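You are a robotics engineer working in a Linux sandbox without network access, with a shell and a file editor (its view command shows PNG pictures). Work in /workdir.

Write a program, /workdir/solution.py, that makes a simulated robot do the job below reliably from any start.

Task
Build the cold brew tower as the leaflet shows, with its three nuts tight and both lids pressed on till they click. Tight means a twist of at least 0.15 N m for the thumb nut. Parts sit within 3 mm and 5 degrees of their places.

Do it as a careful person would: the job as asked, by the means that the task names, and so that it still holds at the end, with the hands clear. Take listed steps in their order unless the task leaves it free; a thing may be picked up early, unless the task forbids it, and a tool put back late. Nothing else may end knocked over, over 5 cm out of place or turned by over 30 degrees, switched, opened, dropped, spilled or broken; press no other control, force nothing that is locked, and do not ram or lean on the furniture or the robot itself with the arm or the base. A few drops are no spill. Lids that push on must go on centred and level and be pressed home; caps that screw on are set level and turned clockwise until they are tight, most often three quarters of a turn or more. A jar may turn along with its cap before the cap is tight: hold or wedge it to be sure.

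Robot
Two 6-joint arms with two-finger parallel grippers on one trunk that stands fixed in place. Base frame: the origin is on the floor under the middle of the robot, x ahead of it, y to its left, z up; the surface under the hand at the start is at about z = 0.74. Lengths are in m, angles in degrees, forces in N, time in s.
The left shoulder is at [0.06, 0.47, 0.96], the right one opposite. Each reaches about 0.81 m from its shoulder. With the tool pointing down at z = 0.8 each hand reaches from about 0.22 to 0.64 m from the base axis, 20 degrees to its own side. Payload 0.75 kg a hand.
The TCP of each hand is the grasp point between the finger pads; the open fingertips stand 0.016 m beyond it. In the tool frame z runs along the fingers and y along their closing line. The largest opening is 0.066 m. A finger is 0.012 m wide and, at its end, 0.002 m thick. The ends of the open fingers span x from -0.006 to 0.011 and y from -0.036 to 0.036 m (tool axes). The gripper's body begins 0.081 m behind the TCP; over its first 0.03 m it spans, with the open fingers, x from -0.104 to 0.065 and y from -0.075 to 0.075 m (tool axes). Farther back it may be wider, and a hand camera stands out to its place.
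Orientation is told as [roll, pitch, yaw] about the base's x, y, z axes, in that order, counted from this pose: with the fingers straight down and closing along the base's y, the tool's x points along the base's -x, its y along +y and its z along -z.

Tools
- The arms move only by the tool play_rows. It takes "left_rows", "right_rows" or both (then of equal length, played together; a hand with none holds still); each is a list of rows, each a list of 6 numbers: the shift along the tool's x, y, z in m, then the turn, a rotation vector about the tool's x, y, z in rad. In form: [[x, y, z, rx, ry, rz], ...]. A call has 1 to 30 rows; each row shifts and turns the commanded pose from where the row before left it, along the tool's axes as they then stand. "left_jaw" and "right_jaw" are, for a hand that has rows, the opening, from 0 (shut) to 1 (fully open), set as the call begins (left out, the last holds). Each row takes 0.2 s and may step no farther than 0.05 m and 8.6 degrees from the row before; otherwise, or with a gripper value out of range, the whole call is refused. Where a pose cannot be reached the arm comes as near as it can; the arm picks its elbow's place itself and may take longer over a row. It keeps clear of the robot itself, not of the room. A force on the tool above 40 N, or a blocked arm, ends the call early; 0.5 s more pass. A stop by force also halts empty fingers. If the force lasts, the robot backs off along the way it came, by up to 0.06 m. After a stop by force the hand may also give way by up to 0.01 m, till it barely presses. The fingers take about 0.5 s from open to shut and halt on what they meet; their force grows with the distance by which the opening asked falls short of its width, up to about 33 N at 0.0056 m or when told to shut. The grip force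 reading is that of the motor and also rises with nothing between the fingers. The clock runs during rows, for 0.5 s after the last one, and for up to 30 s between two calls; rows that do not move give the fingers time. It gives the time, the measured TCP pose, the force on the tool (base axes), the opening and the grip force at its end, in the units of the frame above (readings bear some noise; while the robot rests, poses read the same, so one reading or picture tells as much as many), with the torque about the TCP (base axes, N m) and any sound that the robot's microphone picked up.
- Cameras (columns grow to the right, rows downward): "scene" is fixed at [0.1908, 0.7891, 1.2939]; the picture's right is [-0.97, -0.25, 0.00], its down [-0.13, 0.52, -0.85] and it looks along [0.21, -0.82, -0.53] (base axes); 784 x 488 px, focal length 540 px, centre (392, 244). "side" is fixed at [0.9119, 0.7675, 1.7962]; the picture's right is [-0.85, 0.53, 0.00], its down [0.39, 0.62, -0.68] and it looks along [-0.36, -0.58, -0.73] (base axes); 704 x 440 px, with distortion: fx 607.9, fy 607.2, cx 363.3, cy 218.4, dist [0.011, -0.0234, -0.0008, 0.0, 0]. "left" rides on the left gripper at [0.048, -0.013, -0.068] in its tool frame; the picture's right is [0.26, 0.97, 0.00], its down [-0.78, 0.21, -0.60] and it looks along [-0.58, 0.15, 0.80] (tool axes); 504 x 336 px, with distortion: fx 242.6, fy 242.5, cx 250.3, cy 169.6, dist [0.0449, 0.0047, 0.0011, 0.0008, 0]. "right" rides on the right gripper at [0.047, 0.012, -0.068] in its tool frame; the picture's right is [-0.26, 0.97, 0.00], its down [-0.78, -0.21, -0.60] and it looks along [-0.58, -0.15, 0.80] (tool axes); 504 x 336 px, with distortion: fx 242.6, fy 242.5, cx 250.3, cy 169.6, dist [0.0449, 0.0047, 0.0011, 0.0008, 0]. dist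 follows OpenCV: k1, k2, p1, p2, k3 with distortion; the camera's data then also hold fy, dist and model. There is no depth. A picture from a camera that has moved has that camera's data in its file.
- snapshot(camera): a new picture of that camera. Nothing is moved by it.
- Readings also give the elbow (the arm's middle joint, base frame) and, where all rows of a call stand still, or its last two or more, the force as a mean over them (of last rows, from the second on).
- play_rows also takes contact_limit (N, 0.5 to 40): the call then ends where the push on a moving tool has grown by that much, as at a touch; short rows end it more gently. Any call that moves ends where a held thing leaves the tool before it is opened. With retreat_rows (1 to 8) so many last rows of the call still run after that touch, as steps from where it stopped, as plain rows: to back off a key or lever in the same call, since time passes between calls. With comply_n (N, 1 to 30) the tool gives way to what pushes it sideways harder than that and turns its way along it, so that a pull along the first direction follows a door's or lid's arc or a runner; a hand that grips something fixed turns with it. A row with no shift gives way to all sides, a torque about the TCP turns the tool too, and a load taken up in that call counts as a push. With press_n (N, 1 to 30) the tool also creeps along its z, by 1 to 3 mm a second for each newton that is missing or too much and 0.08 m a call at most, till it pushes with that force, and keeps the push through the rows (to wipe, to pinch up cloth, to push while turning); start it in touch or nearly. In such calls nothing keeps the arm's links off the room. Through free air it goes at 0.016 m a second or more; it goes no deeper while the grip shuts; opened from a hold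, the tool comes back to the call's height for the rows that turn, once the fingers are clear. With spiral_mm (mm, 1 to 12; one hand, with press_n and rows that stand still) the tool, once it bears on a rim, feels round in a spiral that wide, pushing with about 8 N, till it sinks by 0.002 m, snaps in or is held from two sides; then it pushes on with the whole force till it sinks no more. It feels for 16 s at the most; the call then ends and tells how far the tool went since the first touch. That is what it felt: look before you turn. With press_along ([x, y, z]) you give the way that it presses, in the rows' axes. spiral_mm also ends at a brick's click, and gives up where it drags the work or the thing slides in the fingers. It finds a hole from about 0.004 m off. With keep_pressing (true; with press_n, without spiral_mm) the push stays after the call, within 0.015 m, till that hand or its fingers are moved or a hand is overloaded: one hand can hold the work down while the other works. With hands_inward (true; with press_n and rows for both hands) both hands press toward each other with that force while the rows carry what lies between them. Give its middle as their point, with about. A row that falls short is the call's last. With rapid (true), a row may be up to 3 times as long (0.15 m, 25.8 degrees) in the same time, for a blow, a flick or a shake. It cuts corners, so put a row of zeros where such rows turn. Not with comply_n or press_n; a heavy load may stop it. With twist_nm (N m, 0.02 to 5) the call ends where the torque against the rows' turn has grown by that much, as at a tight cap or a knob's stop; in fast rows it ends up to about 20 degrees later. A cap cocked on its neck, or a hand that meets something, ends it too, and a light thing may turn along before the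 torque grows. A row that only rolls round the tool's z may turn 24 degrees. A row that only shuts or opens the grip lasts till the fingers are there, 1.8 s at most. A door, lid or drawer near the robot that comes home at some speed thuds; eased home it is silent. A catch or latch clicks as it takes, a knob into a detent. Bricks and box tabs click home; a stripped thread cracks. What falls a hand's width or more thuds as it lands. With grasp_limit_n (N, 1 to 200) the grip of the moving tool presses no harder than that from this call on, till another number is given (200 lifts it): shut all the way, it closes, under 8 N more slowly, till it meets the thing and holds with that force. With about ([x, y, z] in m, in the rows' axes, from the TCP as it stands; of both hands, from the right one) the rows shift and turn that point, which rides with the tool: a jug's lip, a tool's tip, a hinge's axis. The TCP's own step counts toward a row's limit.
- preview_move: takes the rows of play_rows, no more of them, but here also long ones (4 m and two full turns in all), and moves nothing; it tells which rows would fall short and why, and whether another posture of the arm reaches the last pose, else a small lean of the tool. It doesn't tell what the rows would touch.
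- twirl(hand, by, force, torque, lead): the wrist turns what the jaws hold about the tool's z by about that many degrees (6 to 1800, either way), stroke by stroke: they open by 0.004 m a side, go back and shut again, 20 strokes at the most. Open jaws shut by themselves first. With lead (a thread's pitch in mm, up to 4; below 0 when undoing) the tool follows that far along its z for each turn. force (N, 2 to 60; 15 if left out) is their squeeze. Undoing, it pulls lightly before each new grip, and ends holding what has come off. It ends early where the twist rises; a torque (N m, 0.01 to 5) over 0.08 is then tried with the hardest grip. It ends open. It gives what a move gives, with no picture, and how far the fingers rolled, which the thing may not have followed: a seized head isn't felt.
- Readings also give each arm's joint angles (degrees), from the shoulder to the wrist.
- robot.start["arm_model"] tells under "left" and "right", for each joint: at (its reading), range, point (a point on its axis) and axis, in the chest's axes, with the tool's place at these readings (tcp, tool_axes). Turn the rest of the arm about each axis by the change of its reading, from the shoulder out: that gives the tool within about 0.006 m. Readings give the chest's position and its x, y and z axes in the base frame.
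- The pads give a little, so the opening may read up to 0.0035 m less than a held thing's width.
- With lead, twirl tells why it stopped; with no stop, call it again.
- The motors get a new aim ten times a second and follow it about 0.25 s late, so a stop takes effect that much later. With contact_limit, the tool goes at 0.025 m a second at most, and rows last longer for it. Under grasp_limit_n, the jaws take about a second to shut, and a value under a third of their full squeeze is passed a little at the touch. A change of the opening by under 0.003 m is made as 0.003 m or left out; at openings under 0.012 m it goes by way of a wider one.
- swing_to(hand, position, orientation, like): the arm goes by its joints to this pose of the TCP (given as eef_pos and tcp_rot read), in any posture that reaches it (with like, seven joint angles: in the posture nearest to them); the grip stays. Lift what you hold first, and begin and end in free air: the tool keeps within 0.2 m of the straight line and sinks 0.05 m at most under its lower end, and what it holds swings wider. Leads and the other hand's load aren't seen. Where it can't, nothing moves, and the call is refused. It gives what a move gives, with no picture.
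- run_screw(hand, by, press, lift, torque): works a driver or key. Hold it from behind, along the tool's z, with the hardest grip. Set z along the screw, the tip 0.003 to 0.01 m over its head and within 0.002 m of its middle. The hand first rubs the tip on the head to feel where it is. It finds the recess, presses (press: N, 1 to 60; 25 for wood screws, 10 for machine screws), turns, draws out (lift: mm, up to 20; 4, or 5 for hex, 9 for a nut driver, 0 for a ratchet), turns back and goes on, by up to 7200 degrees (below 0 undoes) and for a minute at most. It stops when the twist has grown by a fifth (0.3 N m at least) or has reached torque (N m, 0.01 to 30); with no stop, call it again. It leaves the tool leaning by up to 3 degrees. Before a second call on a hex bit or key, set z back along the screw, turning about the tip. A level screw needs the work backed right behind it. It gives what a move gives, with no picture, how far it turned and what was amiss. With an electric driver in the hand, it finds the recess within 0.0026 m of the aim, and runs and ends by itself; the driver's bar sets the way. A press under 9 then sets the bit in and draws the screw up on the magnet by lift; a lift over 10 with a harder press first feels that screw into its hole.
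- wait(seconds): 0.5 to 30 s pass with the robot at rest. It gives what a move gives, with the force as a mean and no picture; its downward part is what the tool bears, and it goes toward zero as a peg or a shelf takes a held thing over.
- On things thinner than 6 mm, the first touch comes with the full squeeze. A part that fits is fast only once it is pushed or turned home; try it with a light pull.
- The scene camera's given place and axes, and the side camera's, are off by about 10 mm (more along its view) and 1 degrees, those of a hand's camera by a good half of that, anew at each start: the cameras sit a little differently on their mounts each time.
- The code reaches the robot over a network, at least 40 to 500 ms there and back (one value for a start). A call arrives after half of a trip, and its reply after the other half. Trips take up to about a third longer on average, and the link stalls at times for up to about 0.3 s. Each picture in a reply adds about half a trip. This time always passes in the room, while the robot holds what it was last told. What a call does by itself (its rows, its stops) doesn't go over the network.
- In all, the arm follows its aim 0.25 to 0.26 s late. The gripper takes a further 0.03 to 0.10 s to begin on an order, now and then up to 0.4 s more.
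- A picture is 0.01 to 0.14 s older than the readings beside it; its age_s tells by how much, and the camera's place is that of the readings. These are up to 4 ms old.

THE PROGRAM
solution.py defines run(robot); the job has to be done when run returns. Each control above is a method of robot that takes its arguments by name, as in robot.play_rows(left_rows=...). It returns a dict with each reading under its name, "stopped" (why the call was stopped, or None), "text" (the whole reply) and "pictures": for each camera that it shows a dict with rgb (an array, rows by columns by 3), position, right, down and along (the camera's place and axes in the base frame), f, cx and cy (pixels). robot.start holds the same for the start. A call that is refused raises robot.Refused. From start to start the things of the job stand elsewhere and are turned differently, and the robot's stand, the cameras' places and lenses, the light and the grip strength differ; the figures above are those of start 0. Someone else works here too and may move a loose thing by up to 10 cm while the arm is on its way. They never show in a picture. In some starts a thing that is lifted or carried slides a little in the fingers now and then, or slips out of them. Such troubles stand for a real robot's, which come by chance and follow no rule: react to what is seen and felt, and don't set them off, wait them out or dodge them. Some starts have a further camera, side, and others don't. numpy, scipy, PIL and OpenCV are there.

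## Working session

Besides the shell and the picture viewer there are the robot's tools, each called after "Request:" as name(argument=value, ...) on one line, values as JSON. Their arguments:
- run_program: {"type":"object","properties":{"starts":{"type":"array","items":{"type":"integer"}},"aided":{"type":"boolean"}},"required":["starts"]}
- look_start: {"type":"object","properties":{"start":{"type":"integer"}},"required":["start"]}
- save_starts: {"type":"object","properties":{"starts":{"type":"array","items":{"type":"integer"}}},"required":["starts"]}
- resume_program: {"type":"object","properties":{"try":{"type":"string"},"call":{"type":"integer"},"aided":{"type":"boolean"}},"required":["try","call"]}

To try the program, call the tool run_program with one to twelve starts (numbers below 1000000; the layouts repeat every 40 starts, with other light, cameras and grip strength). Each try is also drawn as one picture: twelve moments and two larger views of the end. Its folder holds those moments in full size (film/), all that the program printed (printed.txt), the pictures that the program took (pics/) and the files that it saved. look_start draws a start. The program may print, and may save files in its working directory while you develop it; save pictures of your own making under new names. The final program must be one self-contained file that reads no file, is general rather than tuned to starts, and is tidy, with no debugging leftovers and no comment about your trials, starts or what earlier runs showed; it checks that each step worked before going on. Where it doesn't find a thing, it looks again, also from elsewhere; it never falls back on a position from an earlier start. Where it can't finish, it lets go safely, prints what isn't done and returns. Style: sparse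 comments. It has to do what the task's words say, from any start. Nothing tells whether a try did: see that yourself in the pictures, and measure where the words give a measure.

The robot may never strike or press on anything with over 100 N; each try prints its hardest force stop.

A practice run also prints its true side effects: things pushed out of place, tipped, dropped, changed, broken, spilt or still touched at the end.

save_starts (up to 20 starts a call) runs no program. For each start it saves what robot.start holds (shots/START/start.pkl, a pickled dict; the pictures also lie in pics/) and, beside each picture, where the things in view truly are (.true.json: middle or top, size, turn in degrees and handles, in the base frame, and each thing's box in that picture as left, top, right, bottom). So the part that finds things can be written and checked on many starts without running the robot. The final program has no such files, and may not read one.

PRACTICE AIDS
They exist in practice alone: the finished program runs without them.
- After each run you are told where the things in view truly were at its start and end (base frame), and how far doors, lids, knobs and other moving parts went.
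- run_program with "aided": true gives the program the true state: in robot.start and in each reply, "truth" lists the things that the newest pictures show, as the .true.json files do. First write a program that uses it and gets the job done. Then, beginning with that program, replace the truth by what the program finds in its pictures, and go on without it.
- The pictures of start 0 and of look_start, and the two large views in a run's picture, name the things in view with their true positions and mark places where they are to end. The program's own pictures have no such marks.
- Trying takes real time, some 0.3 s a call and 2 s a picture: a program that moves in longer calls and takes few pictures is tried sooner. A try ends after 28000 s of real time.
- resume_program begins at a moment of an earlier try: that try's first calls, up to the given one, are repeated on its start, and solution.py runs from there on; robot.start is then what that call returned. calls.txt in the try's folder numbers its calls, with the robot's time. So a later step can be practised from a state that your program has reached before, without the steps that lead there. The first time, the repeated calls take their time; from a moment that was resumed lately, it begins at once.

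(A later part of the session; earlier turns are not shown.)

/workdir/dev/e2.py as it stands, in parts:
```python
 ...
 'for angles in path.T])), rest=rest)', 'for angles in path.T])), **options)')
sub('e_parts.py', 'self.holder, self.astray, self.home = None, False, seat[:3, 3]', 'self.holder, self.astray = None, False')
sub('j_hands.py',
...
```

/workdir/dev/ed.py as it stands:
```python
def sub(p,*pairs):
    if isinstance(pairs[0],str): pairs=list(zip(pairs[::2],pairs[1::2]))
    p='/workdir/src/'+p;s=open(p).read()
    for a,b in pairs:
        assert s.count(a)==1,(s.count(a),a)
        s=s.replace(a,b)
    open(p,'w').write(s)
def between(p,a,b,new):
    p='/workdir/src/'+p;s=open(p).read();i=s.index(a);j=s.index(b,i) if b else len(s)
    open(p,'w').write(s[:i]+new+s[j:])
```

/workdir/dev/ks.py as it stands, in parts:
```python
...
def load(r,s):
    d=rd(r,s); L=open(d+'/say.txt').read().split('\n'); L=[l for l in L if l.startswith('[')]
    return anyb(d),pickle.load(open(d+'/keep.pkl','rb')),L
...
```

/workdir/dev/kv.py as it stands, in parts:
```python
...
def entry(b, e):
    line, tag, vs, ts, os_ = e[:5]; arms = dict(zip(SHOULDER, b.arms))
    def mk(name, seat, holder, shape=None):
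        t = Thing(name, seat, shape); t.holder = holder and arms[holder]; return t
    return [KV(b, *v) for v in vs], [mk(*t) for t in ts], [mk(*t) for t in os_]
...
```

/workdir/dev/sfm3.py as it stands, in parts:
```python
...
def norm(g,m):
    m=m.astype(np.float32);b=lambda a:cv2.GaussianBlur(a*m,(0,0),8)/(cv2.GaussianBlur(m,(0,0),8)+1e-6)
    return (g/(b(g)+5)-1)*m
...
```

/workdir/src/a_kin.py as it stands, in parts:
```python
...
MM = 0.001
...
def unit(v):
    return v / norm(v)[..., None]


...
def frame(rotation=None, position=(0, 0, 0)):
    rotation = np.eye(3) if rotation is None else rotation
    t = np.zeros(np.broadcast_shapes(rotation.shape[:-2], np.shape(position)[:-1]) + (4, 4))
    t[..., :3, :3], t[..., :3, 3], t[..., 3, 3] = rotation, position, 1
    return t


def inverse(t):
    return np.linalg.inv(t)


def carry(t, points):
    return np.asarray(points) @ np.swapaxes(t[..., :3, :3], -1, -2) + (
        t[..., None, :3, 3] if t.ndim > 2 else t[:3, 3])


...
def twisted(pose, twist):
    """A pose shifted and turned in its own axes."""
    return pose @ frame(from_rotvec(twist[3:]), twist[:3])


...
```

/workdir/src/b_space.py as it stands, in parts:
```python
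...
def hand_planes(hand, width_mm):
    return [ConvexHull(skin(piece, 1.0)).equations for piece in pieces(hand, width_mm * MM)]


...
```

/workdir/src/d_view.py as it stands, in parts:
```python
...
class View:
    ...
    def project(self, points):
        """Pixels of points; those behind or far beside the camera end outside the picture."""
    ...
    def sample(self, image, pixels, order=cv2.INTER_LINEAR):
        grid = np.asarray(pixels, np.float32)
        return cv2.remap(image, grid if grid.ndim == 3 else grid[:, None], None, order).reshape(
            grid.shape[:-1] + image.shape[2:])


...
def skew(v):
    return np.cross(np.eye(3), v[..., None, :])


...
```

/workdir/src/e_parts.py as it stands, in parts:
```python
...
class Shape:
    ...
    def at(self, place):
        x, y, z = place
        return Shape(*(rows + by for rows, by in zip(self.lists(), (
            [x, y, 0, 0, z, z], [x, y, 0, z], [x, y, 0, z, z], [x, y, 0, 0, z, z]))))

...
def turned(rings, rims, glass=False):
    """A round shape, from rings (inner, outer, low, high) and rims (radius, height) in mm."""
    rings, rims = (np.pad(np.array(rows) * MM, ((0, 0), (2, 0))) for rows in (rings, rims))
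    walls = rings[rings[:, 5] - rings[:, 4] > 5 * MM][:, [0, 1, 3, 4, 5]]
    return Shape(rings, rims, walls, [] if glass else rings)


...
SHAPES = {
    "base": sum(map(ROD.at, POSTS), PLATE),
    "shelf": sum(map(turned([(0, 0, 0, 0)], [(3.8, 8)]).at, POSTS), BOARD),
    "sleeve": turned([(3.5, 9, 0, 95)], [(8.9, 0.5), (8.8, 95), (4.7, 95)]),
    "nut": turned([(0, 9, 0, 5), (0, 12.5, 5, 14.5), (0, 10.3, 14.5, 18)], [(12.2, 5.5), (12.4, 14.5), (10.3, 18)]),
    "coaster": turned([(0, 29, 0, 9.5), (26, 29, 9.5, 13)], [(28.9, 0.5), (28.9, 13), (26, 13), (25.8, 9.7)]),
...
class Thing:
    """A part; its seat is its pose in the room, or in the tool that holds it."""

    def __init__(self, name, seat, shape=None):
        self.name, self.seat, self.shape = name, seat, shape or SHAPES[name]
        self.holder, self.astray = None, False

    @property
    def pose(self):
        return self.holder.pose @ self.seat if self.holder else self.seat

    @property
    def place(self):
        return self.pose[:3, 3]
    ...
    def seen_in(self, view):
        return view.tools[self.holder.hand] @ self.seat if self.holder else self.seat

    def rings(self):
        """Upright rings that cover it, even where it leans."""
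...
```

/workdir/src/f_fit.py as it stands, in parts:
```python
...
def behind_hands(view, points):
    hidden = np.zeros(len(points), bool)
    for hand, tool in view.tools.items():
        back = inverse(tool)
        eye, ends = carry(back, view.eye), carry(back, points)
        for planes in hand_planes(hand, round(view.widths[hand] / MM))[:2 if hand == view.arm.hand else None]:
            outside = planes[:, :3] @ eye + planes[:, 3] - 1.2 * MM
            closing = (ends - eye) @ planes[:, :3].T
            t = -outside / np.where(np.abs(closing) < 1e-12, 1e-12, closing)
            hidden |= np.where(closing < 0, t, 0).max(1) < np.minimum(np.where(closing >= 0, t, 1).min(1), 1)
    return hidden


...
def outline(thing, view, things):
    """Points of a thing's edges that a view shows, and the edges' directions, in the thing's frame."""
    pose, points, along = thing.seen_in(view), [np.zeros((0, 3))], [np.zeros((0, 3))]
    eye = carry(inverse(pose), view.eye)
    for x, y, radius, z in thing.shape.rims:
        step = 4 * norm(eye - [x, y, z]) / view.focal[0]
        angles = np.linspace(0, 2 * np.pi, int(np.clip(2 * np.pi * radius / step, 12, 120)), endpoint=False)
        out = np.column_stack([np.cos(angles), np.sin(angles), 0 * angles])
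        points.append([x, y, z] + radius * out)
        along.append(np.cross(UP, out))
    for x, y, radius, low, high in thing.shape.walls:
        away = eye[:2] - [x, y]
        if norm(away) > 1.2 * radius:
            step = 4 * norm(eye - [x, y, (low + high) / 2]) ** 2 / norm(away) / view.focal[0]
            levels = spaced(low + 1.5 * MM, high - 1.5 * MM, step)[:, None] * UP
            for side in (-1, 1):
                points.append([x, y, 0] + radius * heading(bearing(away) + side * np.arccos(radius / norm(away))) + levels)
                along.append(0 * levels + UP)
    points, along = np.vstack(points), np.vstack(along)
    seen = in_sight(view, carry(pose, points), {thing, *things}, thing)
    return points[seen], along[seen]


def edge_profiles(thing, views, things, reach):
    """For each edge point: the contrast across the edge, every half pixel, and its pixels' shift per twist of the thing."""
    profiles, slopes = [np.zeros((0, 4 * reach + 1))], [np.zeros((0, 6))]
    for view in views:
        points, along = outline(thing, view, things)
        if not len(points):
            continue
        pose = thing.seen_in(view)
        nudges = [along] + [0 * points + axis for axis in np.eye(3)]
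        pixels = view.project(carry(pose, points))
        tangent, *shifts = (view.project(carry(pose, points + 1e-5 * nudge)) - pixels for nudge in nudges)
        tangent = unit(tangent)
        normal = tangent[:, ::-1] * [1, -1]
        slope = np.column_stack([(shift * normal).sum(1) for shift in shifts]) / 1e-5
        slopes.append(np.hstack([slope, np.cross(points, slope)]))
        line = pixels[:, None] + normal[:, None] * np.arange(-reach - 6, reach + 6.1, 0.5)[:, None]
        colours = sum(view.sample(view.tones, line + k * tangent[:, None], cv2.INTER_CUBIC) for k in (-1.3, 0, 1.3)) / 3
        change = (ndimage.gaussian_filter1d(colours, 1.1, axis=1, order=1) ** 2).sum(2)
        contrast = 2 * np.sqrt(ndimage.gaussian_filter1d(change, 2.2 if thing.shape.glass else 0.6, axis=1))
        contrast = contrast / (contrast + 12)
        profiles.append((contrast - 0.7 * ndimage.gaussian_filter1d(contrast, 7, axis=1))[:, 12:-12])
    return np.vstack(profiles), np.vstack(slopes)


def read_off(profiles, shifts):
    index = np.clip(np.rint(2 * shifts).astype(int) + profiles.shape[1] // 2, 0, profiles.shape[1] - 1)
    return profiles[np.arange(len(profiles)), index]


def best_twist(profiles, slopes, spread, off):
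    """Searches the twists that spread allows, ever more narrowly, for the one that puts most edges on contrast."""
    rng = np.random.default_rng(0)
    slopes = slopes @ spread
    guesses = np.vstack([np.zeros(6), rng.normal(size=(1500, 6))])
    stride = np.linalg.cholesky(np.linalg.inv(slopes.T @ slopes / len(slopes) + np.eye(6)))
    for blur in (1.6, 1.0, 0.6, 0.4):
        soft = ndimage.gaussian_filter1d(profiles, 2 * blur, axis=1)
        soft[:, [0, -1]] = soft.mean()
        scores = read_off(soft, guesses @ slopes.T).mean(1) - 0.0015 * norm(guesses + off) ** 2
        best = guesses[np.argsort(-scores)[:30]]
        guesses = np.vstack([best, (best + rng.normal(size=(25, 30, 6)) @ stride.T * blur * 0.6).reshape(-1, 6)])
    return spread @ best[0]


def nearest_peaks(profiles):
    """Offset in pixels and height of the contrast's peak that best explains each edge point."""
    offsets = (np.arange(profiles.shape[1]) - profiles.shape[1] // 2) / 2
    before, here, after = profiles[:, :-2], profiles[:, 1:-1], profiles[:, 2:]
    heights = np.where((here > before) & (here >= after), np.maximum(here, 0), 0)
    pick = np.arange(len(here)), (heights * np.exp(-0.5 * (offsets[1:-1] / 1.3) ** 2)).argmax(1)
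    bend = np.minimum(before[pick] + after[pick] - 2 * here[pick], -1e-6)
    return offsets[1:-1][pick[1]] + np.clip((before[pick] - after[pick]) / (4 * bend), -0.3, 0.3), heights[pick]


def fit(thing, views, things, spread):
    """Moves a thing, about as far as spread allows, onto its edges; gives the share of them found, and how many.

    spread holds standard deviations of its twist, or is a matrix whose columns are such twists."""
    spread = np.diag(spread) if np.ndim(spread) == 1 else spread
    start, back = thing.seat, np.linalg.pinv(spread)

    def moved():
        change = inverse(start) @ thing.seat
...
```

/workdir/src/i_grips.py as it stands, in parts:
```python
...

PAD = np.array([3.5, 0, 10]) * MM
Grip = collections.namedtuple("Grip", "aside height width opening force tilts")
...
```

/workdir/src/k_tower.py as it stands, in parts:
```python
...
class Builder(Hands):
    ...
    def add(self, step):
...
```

```bash
cd /workdir/dev; export OMP_NUM_THREADS=1; sed -i '/matplotlib/d' n1.py; python3 n1.py 2>&1 | tail -50
```

```text
112
20.0 53 0 0 0 0 0 0 0 0 0 0 0 0 0 0 0 0 0 0 0 0 0 0 0 0 0 0 0 0 0 0 0 0 0 0 0 0 0
19.5 53 0 0 0 0 0 0 0 0 0 0 0 0 0 0 0 0 0 0 0 0 0 0 0 0 0 0 0 0 0 0 0 0 0 0 0 0 0
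19.0 53 1 1 1 1 1 0 0 0 0 0 0 0 0 0 0 0 0 0 0 0 0 0 0 0 0 0 0 0 0 0 0 0 0 0 0 0 0
18.5 53 3 4 3 3 2 2 2 1 1 1 1 1 1 1 1 1 1 1 1 1 1 0 0 0 0 0 0 0 0 0 0 0 0 0 0 0 0
18.0 53 7 6 6 6 6 5 5 5 5 4 4 3 3 2 2 2 2 2 2 1 1 1 1 1 0 0 0 0 0 0 0 0 0 0 0 0 0
17.5 53 8 8 8 8 8 8 7 7 6 6 6 6 5 5 5 4 4 3 2 2 2 2 2 2 1 0 0 0 0 0 0 0 0 0 0 0 0
17.0 53 9 9 9 9 9 9 9 9 9 9 8 8 8 8 7 7 6 6 6 6 5 4 3 2 2 1 0 0 0 0 0 0 0 0 0 0 0
16.5 53 9 9 9 9 9 9 9 9 9 9 9 9 9 9 9 8 8 9 8 8 8 8 6 5 4 3 1 1 1 0 0 0 0 0 0 0 0
16.0 53 9 9 9 9 9 9 9 9 9 9 9 9 9 9 9 9 9 9 9 9 9 9 8 7 5 4 3 2 1 1 0 0 0 0 0 0 0
15.5 53 9 9 9 9 9 9 9 9 9 9 9 9 9 9 9 9 9 9 9 9 9 9 9 9 8 6 4 2 1 1 1 0 0 0 0 0 0
15.0 53 9 9 9 9 9 9 9 9 9 9 9 9 9 9 9 9 9 9 9 9 9 9 9 9 9 8 7 5 2 1 1 1 0 0 0 0 0
14.5 53 9 9 9 9 9 9 9 9 9 9 9 9 9 9 9 9 9 9 9 9 9 9 9 9 9 9 8 6 5 4 2 1 1 0 0 0 0
14.0 53 9 9 9 9 9 9 9 9 9 9 9 9 9 9 9 9 9 9 9 9 9 9 9 9 9 9 9 8 6 5 3 2 1 1 1 1 1
13.5 53 9 9 9 9 9 9 9 9 9 9 9 9 9 9 9 9 9 9 9 9 9 9 9 9 9 9 9 9 7 6 4 3 2 1 1 1 1
13.0 53 9 9 9 9 9 9 9 9 9 9 9 9 9 9 9 9 9 9 9 9 9 9 9 9 9 9 9 9 9 7 5 4 3 2 1 1 1
12.5 53 9 9 9 9 9 9 9 9 9 9 9 9 9 9 9 9 9 9 9 9 9 9 9 9 9 9 9 9 9 7 6 4 4 3 2 1 1
12.0 53 9 9 9 9 9 9 9 9 9 9 9 9 9 9 9 9 9 9 9 9 9 9 9 9 9 9 9 9 9 8 7 5 4 2 2 2 1
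11.5 53 9 9 9 9 9 9 9 9 9 9 9 9 9 9 9 9 9 9 9 9 9 9 9 9 9 9 9 9 9 8 7 5 4 3 2 2 2
11.0 53 9 9 9 9 9 9 9 9 9 9 9 9 9 9 9 9 9 9 9 9 9 9 9 9 9 9 9 9 9 8 6 5 4 4 2 2 2
10.5 53 9 9 9 9 9 9 9 9 9 9 9 9 9 9 9 9 9 9 9 9 9 9 9 9 9 9 9 9 8 7 6 4 4 4 3 2 2
10.0 53 9 9 9 9 9 9 9 9 9 9 9 9 9 9 9 9 9 9 9 9 9 9 9 9 9 9 9 9 8 7 5 4 4 3 3 2 2
9.5 53 9 9 9 9 9 9 9 9 9 9 9 9 9 9 9 9 9 9 9 9 9 9 9 9 9 9 9 9 9 8 6 5 4 3 3 2 2
9.0 53 9 9 9 9 9 9 9 9 9 9 9 9 9 9 9 9 9 9 9 9 9 9 9 9 9 9 9 9 9 8 5 5 4 3 3 2 2
8.5 53 9 9 9 9 9 9 9 9 9 9 9 9 9 9 9 9 9 9 9 9 9 9 9 9 9 9 9 9 8 8 6 5 4 3 3 3 2
8.0 53 9 9 9 9 9 9 9 9 9 9 9 9 9 9 9 9 9 9 9 9 9 9 9 9 9 9 9 9 8 8 6 5 4 3 3 3 2
7.5 53 9 9 9 9 9 9 9 9 9 9 9 9 9 9 9 9 9 9 9 9 9 9 9 9 9 9 9 9 8 8 6 5 4 3 3 2 2
7.0 53 9 9 9 9 9 9 9 9 9 9 9 9 9 9 9 9 9 9 9 9 9 9 9 9 9 9 9 9 8 8 6 5 4 4 3 2 2
6.5 53 9 9 9 9 9 9 9 9 9 9 9 9 9 9 9 9 9 9 9 9 9 9 9 9 9 9 9 9 8 8 6 4 4 4 3 3 2
6.0 53 9 9 9 9 9 9 9 9 9 9 9 9 9 9 9 9 9 9 9 9 9 9 9 9 9 9 9 8 8 7 5 4 4 4 3 3 3
5.5 53 9 9 9 9 9 9 9 9 9 9 9 9 9 9 9 9 9 9 9 9 9 9 9 9 9 9 8 8 7 6 5 4 3 3 3 3 2
5.0 53 9 9 9 9 9 9 9 9 9 9 9 9 9 9 9 9 9 9 9 9 9 9 9 8 8 8 8 7 6 5 5 3 3 3 3 3 3
4.5 54 9 9 9 9 9 9 9 9 9 9 9 9 9 9 9 9 9 8 8 8 8 8 7 7 7 7 6 5 5 4 3 3 3 3 3 3 3
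4.0 54 9 9 9 9 9 9 9 9 9 9 9 9 9 8 8 8 7 7 7 7 7 7 6 6 5 5 4 4 3 3 3 2 2 2 2 2 2
3.5 55 9 9 9 9 9 9 9 9 9 8 8 8 8 8 8 7 6 6 6 5 5 5 4 4 4 4 3 2 2 2 3 2 2 2 2 2 2
3.0 57 9 9 9 9 9 9 9 9 9 8 8 8 7 7 7 6 6 5 4 4 4 4 4 3 3 3 2 2 2 1 2 1 2 2 2 2 2
2.5 60 9 9 9 9 9 9 9 9 9 8 8 7 7 6 6 5 5 4 4 4 3 3 3 2 2 2 2 2 2 1 1 1 1 1 1 1 1
2.0 61 9 9 9 9 9 9 9 8 8 8 7 7 6 5 5 4 4 4 3 3 2 2 2 2 3 2 2 2 2 2 2 2 1 1 1 2 2
1.5 62 9 9 9 9 9 9 8 8 8 7 7 6 5 5 5 4 3 3 2 2 2 2 2 2 3 2 2 3 3 3 2 2 2 2 2 2 2
1.0 65 9 9 9 8 8 8 7 7 7 6 6 5 5 4 4 4 3 3 2 2 2 2 3 2 2 2 3 3 3 3 3 3 2 2 2 2 2
0.5 69 8 8 7 7 7 7 7 6 6 5 5 5 4 4 4 3 3 3 2 2 3 3 3 3 3 3 3 3 3 3 3 3 3 3 3 3 3
0.0 70 7 7 7 7 6 6 6 5 5 5 4 4 4 4 3 3 3 3 3 3 3 3 3 3 3 3 3 3 3 3 3 3 3 3 3 3 3
-0.5 72 5 5 5 6 5 5 5 4 4 4 3 3 3 3 3 3 3 3 3 3 3 3 3 3 3 3 3 3 3 3 3 3 3 3 3 3 3
-1.0 73 4 4 4 4 4 4 4 4 4 4 4 4 3 3 3 3 3 3 3 3 3 3 3 3 3 3 3 3 3 3 3 3 3 3 3 3 3
-1.5 75 4 4 4 4 4 4 4 4 4 4 4 4 4 4 3 4 4 3 3 3 3 3 3 3 3 3 3 3 4 4 3 4 3 3 3 3 3
-2.0 75 3 4 4 4 4 4 4 4 4 4 4 4 4 4 4 4 3 3 3 3 3 4 4 4 3 3 3 3 4 4 4 3 3 3 3 3 3
[ 5.    5.25  5.5   5.75  6.    6.25  6.5   6.75  7.    7.25  7.5   7.75  8.    8.25  8.5   8.75  9.    9.25  9.5   9.75 10.   10.25 10.5  10.75 11.   11.25 11.5  11.75 12.   12.25 12.5  12.75 13.
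 13.25 13.5  13.75 14.  ]
```

```bash
cd /workdir/dev; export OMP_NUM_THREADS=1; cat > q.py <<'E'
from ks import *
b,K,L=load('24','60')
e=[e for e in K if e[1]=='gauge'][14]
print(L[e[0]-1]); 
for t in e[5]: print({k:t[k] for k in t if k in('name','centre','size','yaw','tilt')})
V,T,O=entry(b,e)
for t in T+O: print(t.name,(t.seen_in(V[0])[:3,3]*1000).round(1))
import collections
for s in range(53,63):
    b,K,L=load('24',str(s)); print(s,collections.Counter(e[3][0][0] for e in K if e[1]=='gauge'))
E
python3 q.py
```

```text
[597 1290 1304] mate 0.76 71 [-0.05 -0.14  0.04]
{'name': 'tower base', 'centre': [0.36, -0.012, 0.858], 'size': [0.15, 0.15, 0.235], 'yaw': -88.0, 'tilt': 0}
{'name': 'bamboo sleeve', 'centre': [0.605, 0.405, 0.792], 'size': [0.018, 0.017, 0.095], 'yaw': 87.0, 'tilt': 0}
{'name': 'bamboo sleeve', 'centre': [0.603, 0.355, 0.792], 'size': [0.018, 0.017, 0.095], 'yaw': 87.0, 'tilt': 0}
{'name': 'bamboo sleeve', 'centre': [0.601, 0.305, 0.792], 'size': [0.018, 0.017, 0.095], 'yaw': 87.0, 'tilt': 0}
{'name': 'bamboo sleeve', 'centre': [0.334, -0.061, 0.807], 'size': [0.018, 0.017, 0.095], 'yaw': 15.0, 'tilt': 0}
{'name': 'bamboo sleeve', 'centre': [0.331, 0.034, 0.807], 'size': [0.018, 0.017, 0.095], 'yaw': -30.0, 'tilt': 0}
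{'name': 'bamboo sleeve', 'centre': [0.415, -0.01, 0.807], 'size': [0.018, 0.017, 0.095], 'yaw': -28.0, 'tilt': 0}
{'name': 'round shelf', 'centre': [0.396, 0.368, 0.759], 'size': [0.136, 0.136, 0.008], 'yaw': -93.0, 'tilt': 0}
{'name': 'round shelf', 'centre': [0.362, -0.012, 0.992], 'size': [0.136, 0.136, 0.008], 'yaw': 33.0, 'tilt': 1}
{'name': 'cork coaster', 'centre': [0.361, -0.012, 0.762], 'size': [0.058, 0.058, 0.013], 'yaw': -106.0, 'tilt': 0}
{'name': 'coffee beaker', 'centre': [0.361, -0.013, 0.795], 'size': [0.05, 0.05, 0.06], 'yaw': 39.0, 'tilt': 0}
{'name': 'narrow brew cup', 'centre': [0.727, -0.271, 0.772], 'size': [0.046, 0.046, 0.064], 'yaw': 108.0, 'tilt': 0}
{'name': 'filter disc', 'centre': [0.426, -0.303, 0.776], 'size': [0.037, 0.037, 0.062], 'yaw': -69.0, 'tilt': 0}
{'name': 'wide water tank', 'centre': [0.684, -0.512, 0.776], 'size': [0.058, 0.058, 0.072], 'yaw': 113.0, 'tilt': 0}
{'name': 'drip needle', 'centre': [0.479, -0.402, 0.789], 'size': [0.016, 0.016, 0.089], 'yaw': 90.0, 'tilt': 2}
{'name': 'thumb nut', 'centre': [0.523, 0.363, 0.754], 'size': [0.025, 0.025, 0.018], 'yaw': 87.0, 'tilt': 0}
shelf [363.6 -18.2 987.7]
base [361.4 -17.8 739.1]
pale lid [ 382.6 -411.4  744.5]
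shelf [402.8 361.6 755.7]
filter [ 422.9 -310.2  743. ]
brown lid [363.3 -19.2 816.2]
nut [529.3 355.  743.1]
sleeve [335.1 -66.2 759. ]
sleeve [612.6 394.5 744.3]
needle [ 474.1 -410.1  742.5]
sleeve [609.  345.3 744.6]
nut [537.2 137.4 742.4]
sleeve [606.4 295.2 744.3]
nut [533.1 191.9 742.6]
coaster [363.  -18.2 753.8]
beaker [362.6 -19.5 764.2]
cup [ 724.1 -282.7  739.7]
tank [ 673.9 -524.8  743. ]
sleeve [333.4  28.5 759.3]
sleeve [416.8 -16.9 758.7]
53 Counter({'sleeve': 16, 'shelf': 7, 'cup': 4, 'coaster': 2, 'beaker': 2, 'brown lid': 2, 'filter': 2})
54 Counter({'sleeve': 17, 'brown lid': 4, 'coaster': 2, 'beaker': 2})
55 Counter({'sleeve': 21, 'shelf': 18, 'nut': 12, 'coaster': 4, 'cup': 4, 'beaker': 2, 'brown lid': 2, 'filter': 2})
56 Counter({'coaster': 10, 'sleeve': 7, 'shelf': 6, 'beaker': 4, 'brown lid': 2})
57 Counter({'coaster': 2})
58 Counter({'coaster': 16, 'sleeve': 5, 'beaker': 2, 'brown lid': 2})
59 Counter({'sleeve': 11, 'coaster': 4, 'beaker': 4, 'brown lid': 2, 'shelf': 2})
60 Counter({'shelf': 17, 'sleeve': 15, 'nut': 8, 'tank': 3, 'coaster': 2, 'beaker': 2, 'brown lid': 2, 'cup': 2, 'filter': 2, 'pale lid': 2, 'needle': 2})
61 Counter({'sleeve': 15, 'nut': 11, 'shelf': 10, 'coaster': 2, 'beaker': 2, 'brown lid': 2, 'cup': 2, 'filter': 2})
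62 Counter({'brown lid': 5, 'coaster': 4, 'beaker': 2, 'sleeve': 1})
```

```bash
cd /workdir; rm -rf src_024; cp -r src src_024; cd dev; cat > ed1.py <<'E'
from ed import *
sub('e_parts.py',
'rings[:, 5] - rings[:, 4] > 5 * MM]','rings[:, 5] - rings[:, 4] > 4.5 * MM]',
'''    "nut": turned([(0, 9, 0, 5), (0, 12.5, 5, 14.5), (0, 10.3, 14.5, 18)], [(12.2, 5.5), (12.4, 14.5), (10.3, 18)]),''',
'''    "nut": turned([(0, 7.8, 0, 4.7), (0, 12.4, 4.7, 14.5), (0, 10.3, 14.5, 18)], [(7.8, 0.2), (12.4, 4.8), (12.4, 14.5), (10.3, 18)]),''',
'''    """A part; its seat is its pose in the room, or in the tool that holds it."""

    def __init__(self, name, seat, shape=None):
        self.name, self.seat, self.shape = name, seat, shape or SHAPES[name]
''','''    """A part, or a stand-in that covers some parts; its seat is its pose in the room, or in the tool that holds it."""

    def __init__(self, name, seat, shape=None, covers=()):
        self.name, self.seat, self.shape, self.covers = name, seat, shape or SHAPES[name], set(covers)
''')
sub('f_fit.py',
'''    for hand, tool in view.tools.items():
        back = inverse(tool)
        eye, ends = carry(back, view.eye), carry(back, points)
        for planes in hand_planes(hand, round(view.widths[hand] / MM))[:2 if hand == view.arm.hand else None]:
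''','''    for arm in (view.arm, view.arm.partner):
        back = inverse(view.tools[arm.hand] @ frame(None, arm.fingers))
        eye, ends = carry(back, view.eye), carry(back, points)
        for planes in hand_planes(arm.hand, round(view.widths[arm.hand] / MM))[:2 if arm is view.arm else None]:
''',
'{thing, *things}, thing)','{thing, *things} - thing.covers, thing)')
between('f_fit.py','def edge_profiles','def read_off','''def edge_profiles(thing, view, things, reach):
    """For each edge point: the contrast across the edge, every half pixel, and its pixels' shift per twist of the thing."""
    points, along = outline(thing, view, things)
    if not len(points):
        return np.zeros((0, 4 * reach + 1)), np.zeros((0, 6))
    pose = thing.seen_in(view)
    nudges = [along] + [0 * points + axis for axis in np.eye(3)]
    pixels = view.project(carry(pose, points))
    tangent, *shifts = (view.project(carry(pose, points + 1e-5 * nudge)) - pixels for nudge in nudges)
    tangent = unit(tangent)
    normal = tangent[:, ::-1] * [1, -1]
    slope = np.column_stack([(shift * normal).sum(1) for shift in shifts]) / 1e-5
    line = pixels[:, None] + normal[:, None] * np.arange(-reach - 6, reach + 6.1, 0.5)[:, None]
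    colours = sum(view.sample(view.tones, line + k * tangent[:, None], cv2.INTER_CUBIC) for k in (-1.3, 0, 1.3)) / 3
    change = (ndimage.gaussian_filter1d(colours, 1.1, axis=1, order=1) ** 2).sum(2)
    contrast = 2 * np.sqrt(ndimage.gaussian_filter1d(change, 2.2 if thing.shape.glass else 0.6, axis=1))
    contrast = contrast / (contrast + 12)
    return (contrast - 0.7 * ndimage.gaussian_filter1d(contrast, 7, axis=1))[:, 12:-12], np.hstack([slope, np.cross(points, slope)])


''')
between('f_fit.py','def best_twist','def nearest_peaks','''def best_step(profiles, slopes, used):
    """Searches steps of about unit size, ever more narrowly, for the one that puts most edges on contrast."""
    rng, size = np.random.default_rng(0), len(used)
    guesses = np.vstack([np.zeros(size), rng.normal(size=(1500, size))])
    stride = np.linalg.cholesky(np.linalg.inv(slopes.T @ slopes / len(slopes) + np.eye(size)))
    for blur in (1.6, 1.0, 0.6, 0.4):
        soft = ndimage.gaussian_filter1d(profiles, 2 * blur, axis=1)
        soft[:, [0, -1]] = soft.mean()
        scores = read_off(soft, guesses @ slopes.T).mean(1) - 0.0015 * norm(guesses + used) ** 2
        best = guesses[np.argsort(-scores)[:30]]
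        guesses = np.vstack([best, (best + rng.normal(size=(25, 30, size)) @ stride.T * blur * 0.6).reshape(-1, size)])
    return best[0]


''')
between('f_fit.py','def fit(thing',None,'''def remember(members):
    """A function that brings things and views back to where they are now."""
    states = [(member, dict(vars(member))) for member in members]
    return lambda: [vars(member).update(state) for member, state in states]


class Play:
    """How far things or views may be off together: twists in the axes of an anchor.

    spread holds their standard deviations, or is a matrix whose columns are such twists."""

    def __init__(self, anchor, spread, members=None):
        self.anchor, self.members = anchor, [anchor] if members is None else members
        self.spread, self.used = np.diag(spread) if np.ndim(spread) == 1 else spread, np.zeros(6)

    def effect(self, part, view):
        """The twist of a part, as a view has it, for each unit of a step."""
        t = inverse(part.seen_in(view)) @ self.anchor.seen_in(view)
        sign = (part in self.members) - (view in self.members and part.holder is not view.arm)
        return sign * np.block([[t[:3, :3], skew(t[:3, 3]) @ t[:3, :3]], [np.zeros((3, 3)), t[:3, :3]]]) @ self.spread

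    def move(self, step):
        seat, twist, self.used = self.anchor.seat, self.spread @ step, self.used + step
        for member in self.members:
            if isinstance(member, View):
                member.move(twisted(self.anchor.seen_in(member), twist) @ inverse(self.anchor.seen_in(member)))
            else:
                member.seat = twisted(seat, twist) @ inverse(seat) @ member.seat


def edges(plays, parts, views, things, reach):
    """Profiles of the parts' edge points, their slopes for the plays' steps, and the part and view of each."""
    profiles, slopes, owners = [], [], []
    for (i, part), (k, view) in itertools.product(enumerate(parts), enumerate(views)):
        profile, slope = edge_profiles(part, view, things, reach)
        profiles.append(profile)
        slopes.append(np.hstack([slope @ play.effect(part, view) for play in plays]))
        owners.append(np.tile([i, k], (len(slope), 1)))
    return np.vstack(profiles), np.vstack(slopes), tuple(np.vstack(owners).T)


def advance(plays, step):
    for play, own in zip(plays, step.reshape(-1, 6)):
        play.move(own)


def seek(plays, parts, views, things):
    """Uses the plays to bring the parts' edges roughly onto the pictures' contrasts."""
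    for scale in (1.0, 0.35) if views else ():
        slopes = edges(plays, parts, views, things, 1)[1]
        if len(slopes) >= 10:
            reach = int(np.clip(3 * scale * np.percentile(norm(slopes), 90), 3, 45))
            profiles, slopes, _ = edges(plays, parts, views, things, reach)
            advance(plays, scale * best_step(profiles, scale * slopes, scale * np.concatenate([play.used for play in plays])))


def refine(plays, parts, views, things, worth=1.0):
    """Brings edges onto the contrasts next to them; gives, by part and view, how many were found and how many sought."""
    found, sought = np.zeros((2, len(parts), len(views)))
    for slack in (0.9, 0.6, 0.5):
        profiles, slopes, owners = edges(plays, parts, views, things, 3) if views else ([], [], [])
        if len(slopes) < 10:
            return found, sought
        offsets, heights = nearest_peaks(profiles)
        trust = np.broadcast_to(worth, len(parts))[owners[0]] * np.minimum(heights / 0.2, 1) ** 2
        used, step = np.concatenate([play.used for play in plays]), np.zeros(6 * len(plays))
        for _ in range(5):
            weights = trust / (1 + ((offsets - slopes @ step) / slack) ** 2) ** 2
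            step = np.linalg.solve(slopes.T * weights @ slopes + np.eye(len(step)), slopes.T @ (weights * offsets) - used)
        advance(plays, step)
    np.add.at(found, owners, (heights > 0.09) & (np.abs(offsets - slopes @ step) < 0.9))
    np.add.at(sought, owners, 1)
    return found, sought


def fit(thing, views, things, spread):
    """Moves a thing, about as far as spread allows, onto its edges; gives the share of them found, and how many."""
    plays = [Play(thing, spread)]
    seek(plays, [thing], views, things)
    found, sought = refine(plays, [thing], views, things)
    return found.sum() / max(sought.sum(), 1), found.sum()
''')
sub('i_grips.py','PAD = np.array([3.5, 0, 10]) * MM','PAD = np.array([2.5, 0, 10]) * MM')
E
python3 ed1.py; python3 -c "import lib"
```

```text
(no output)
```

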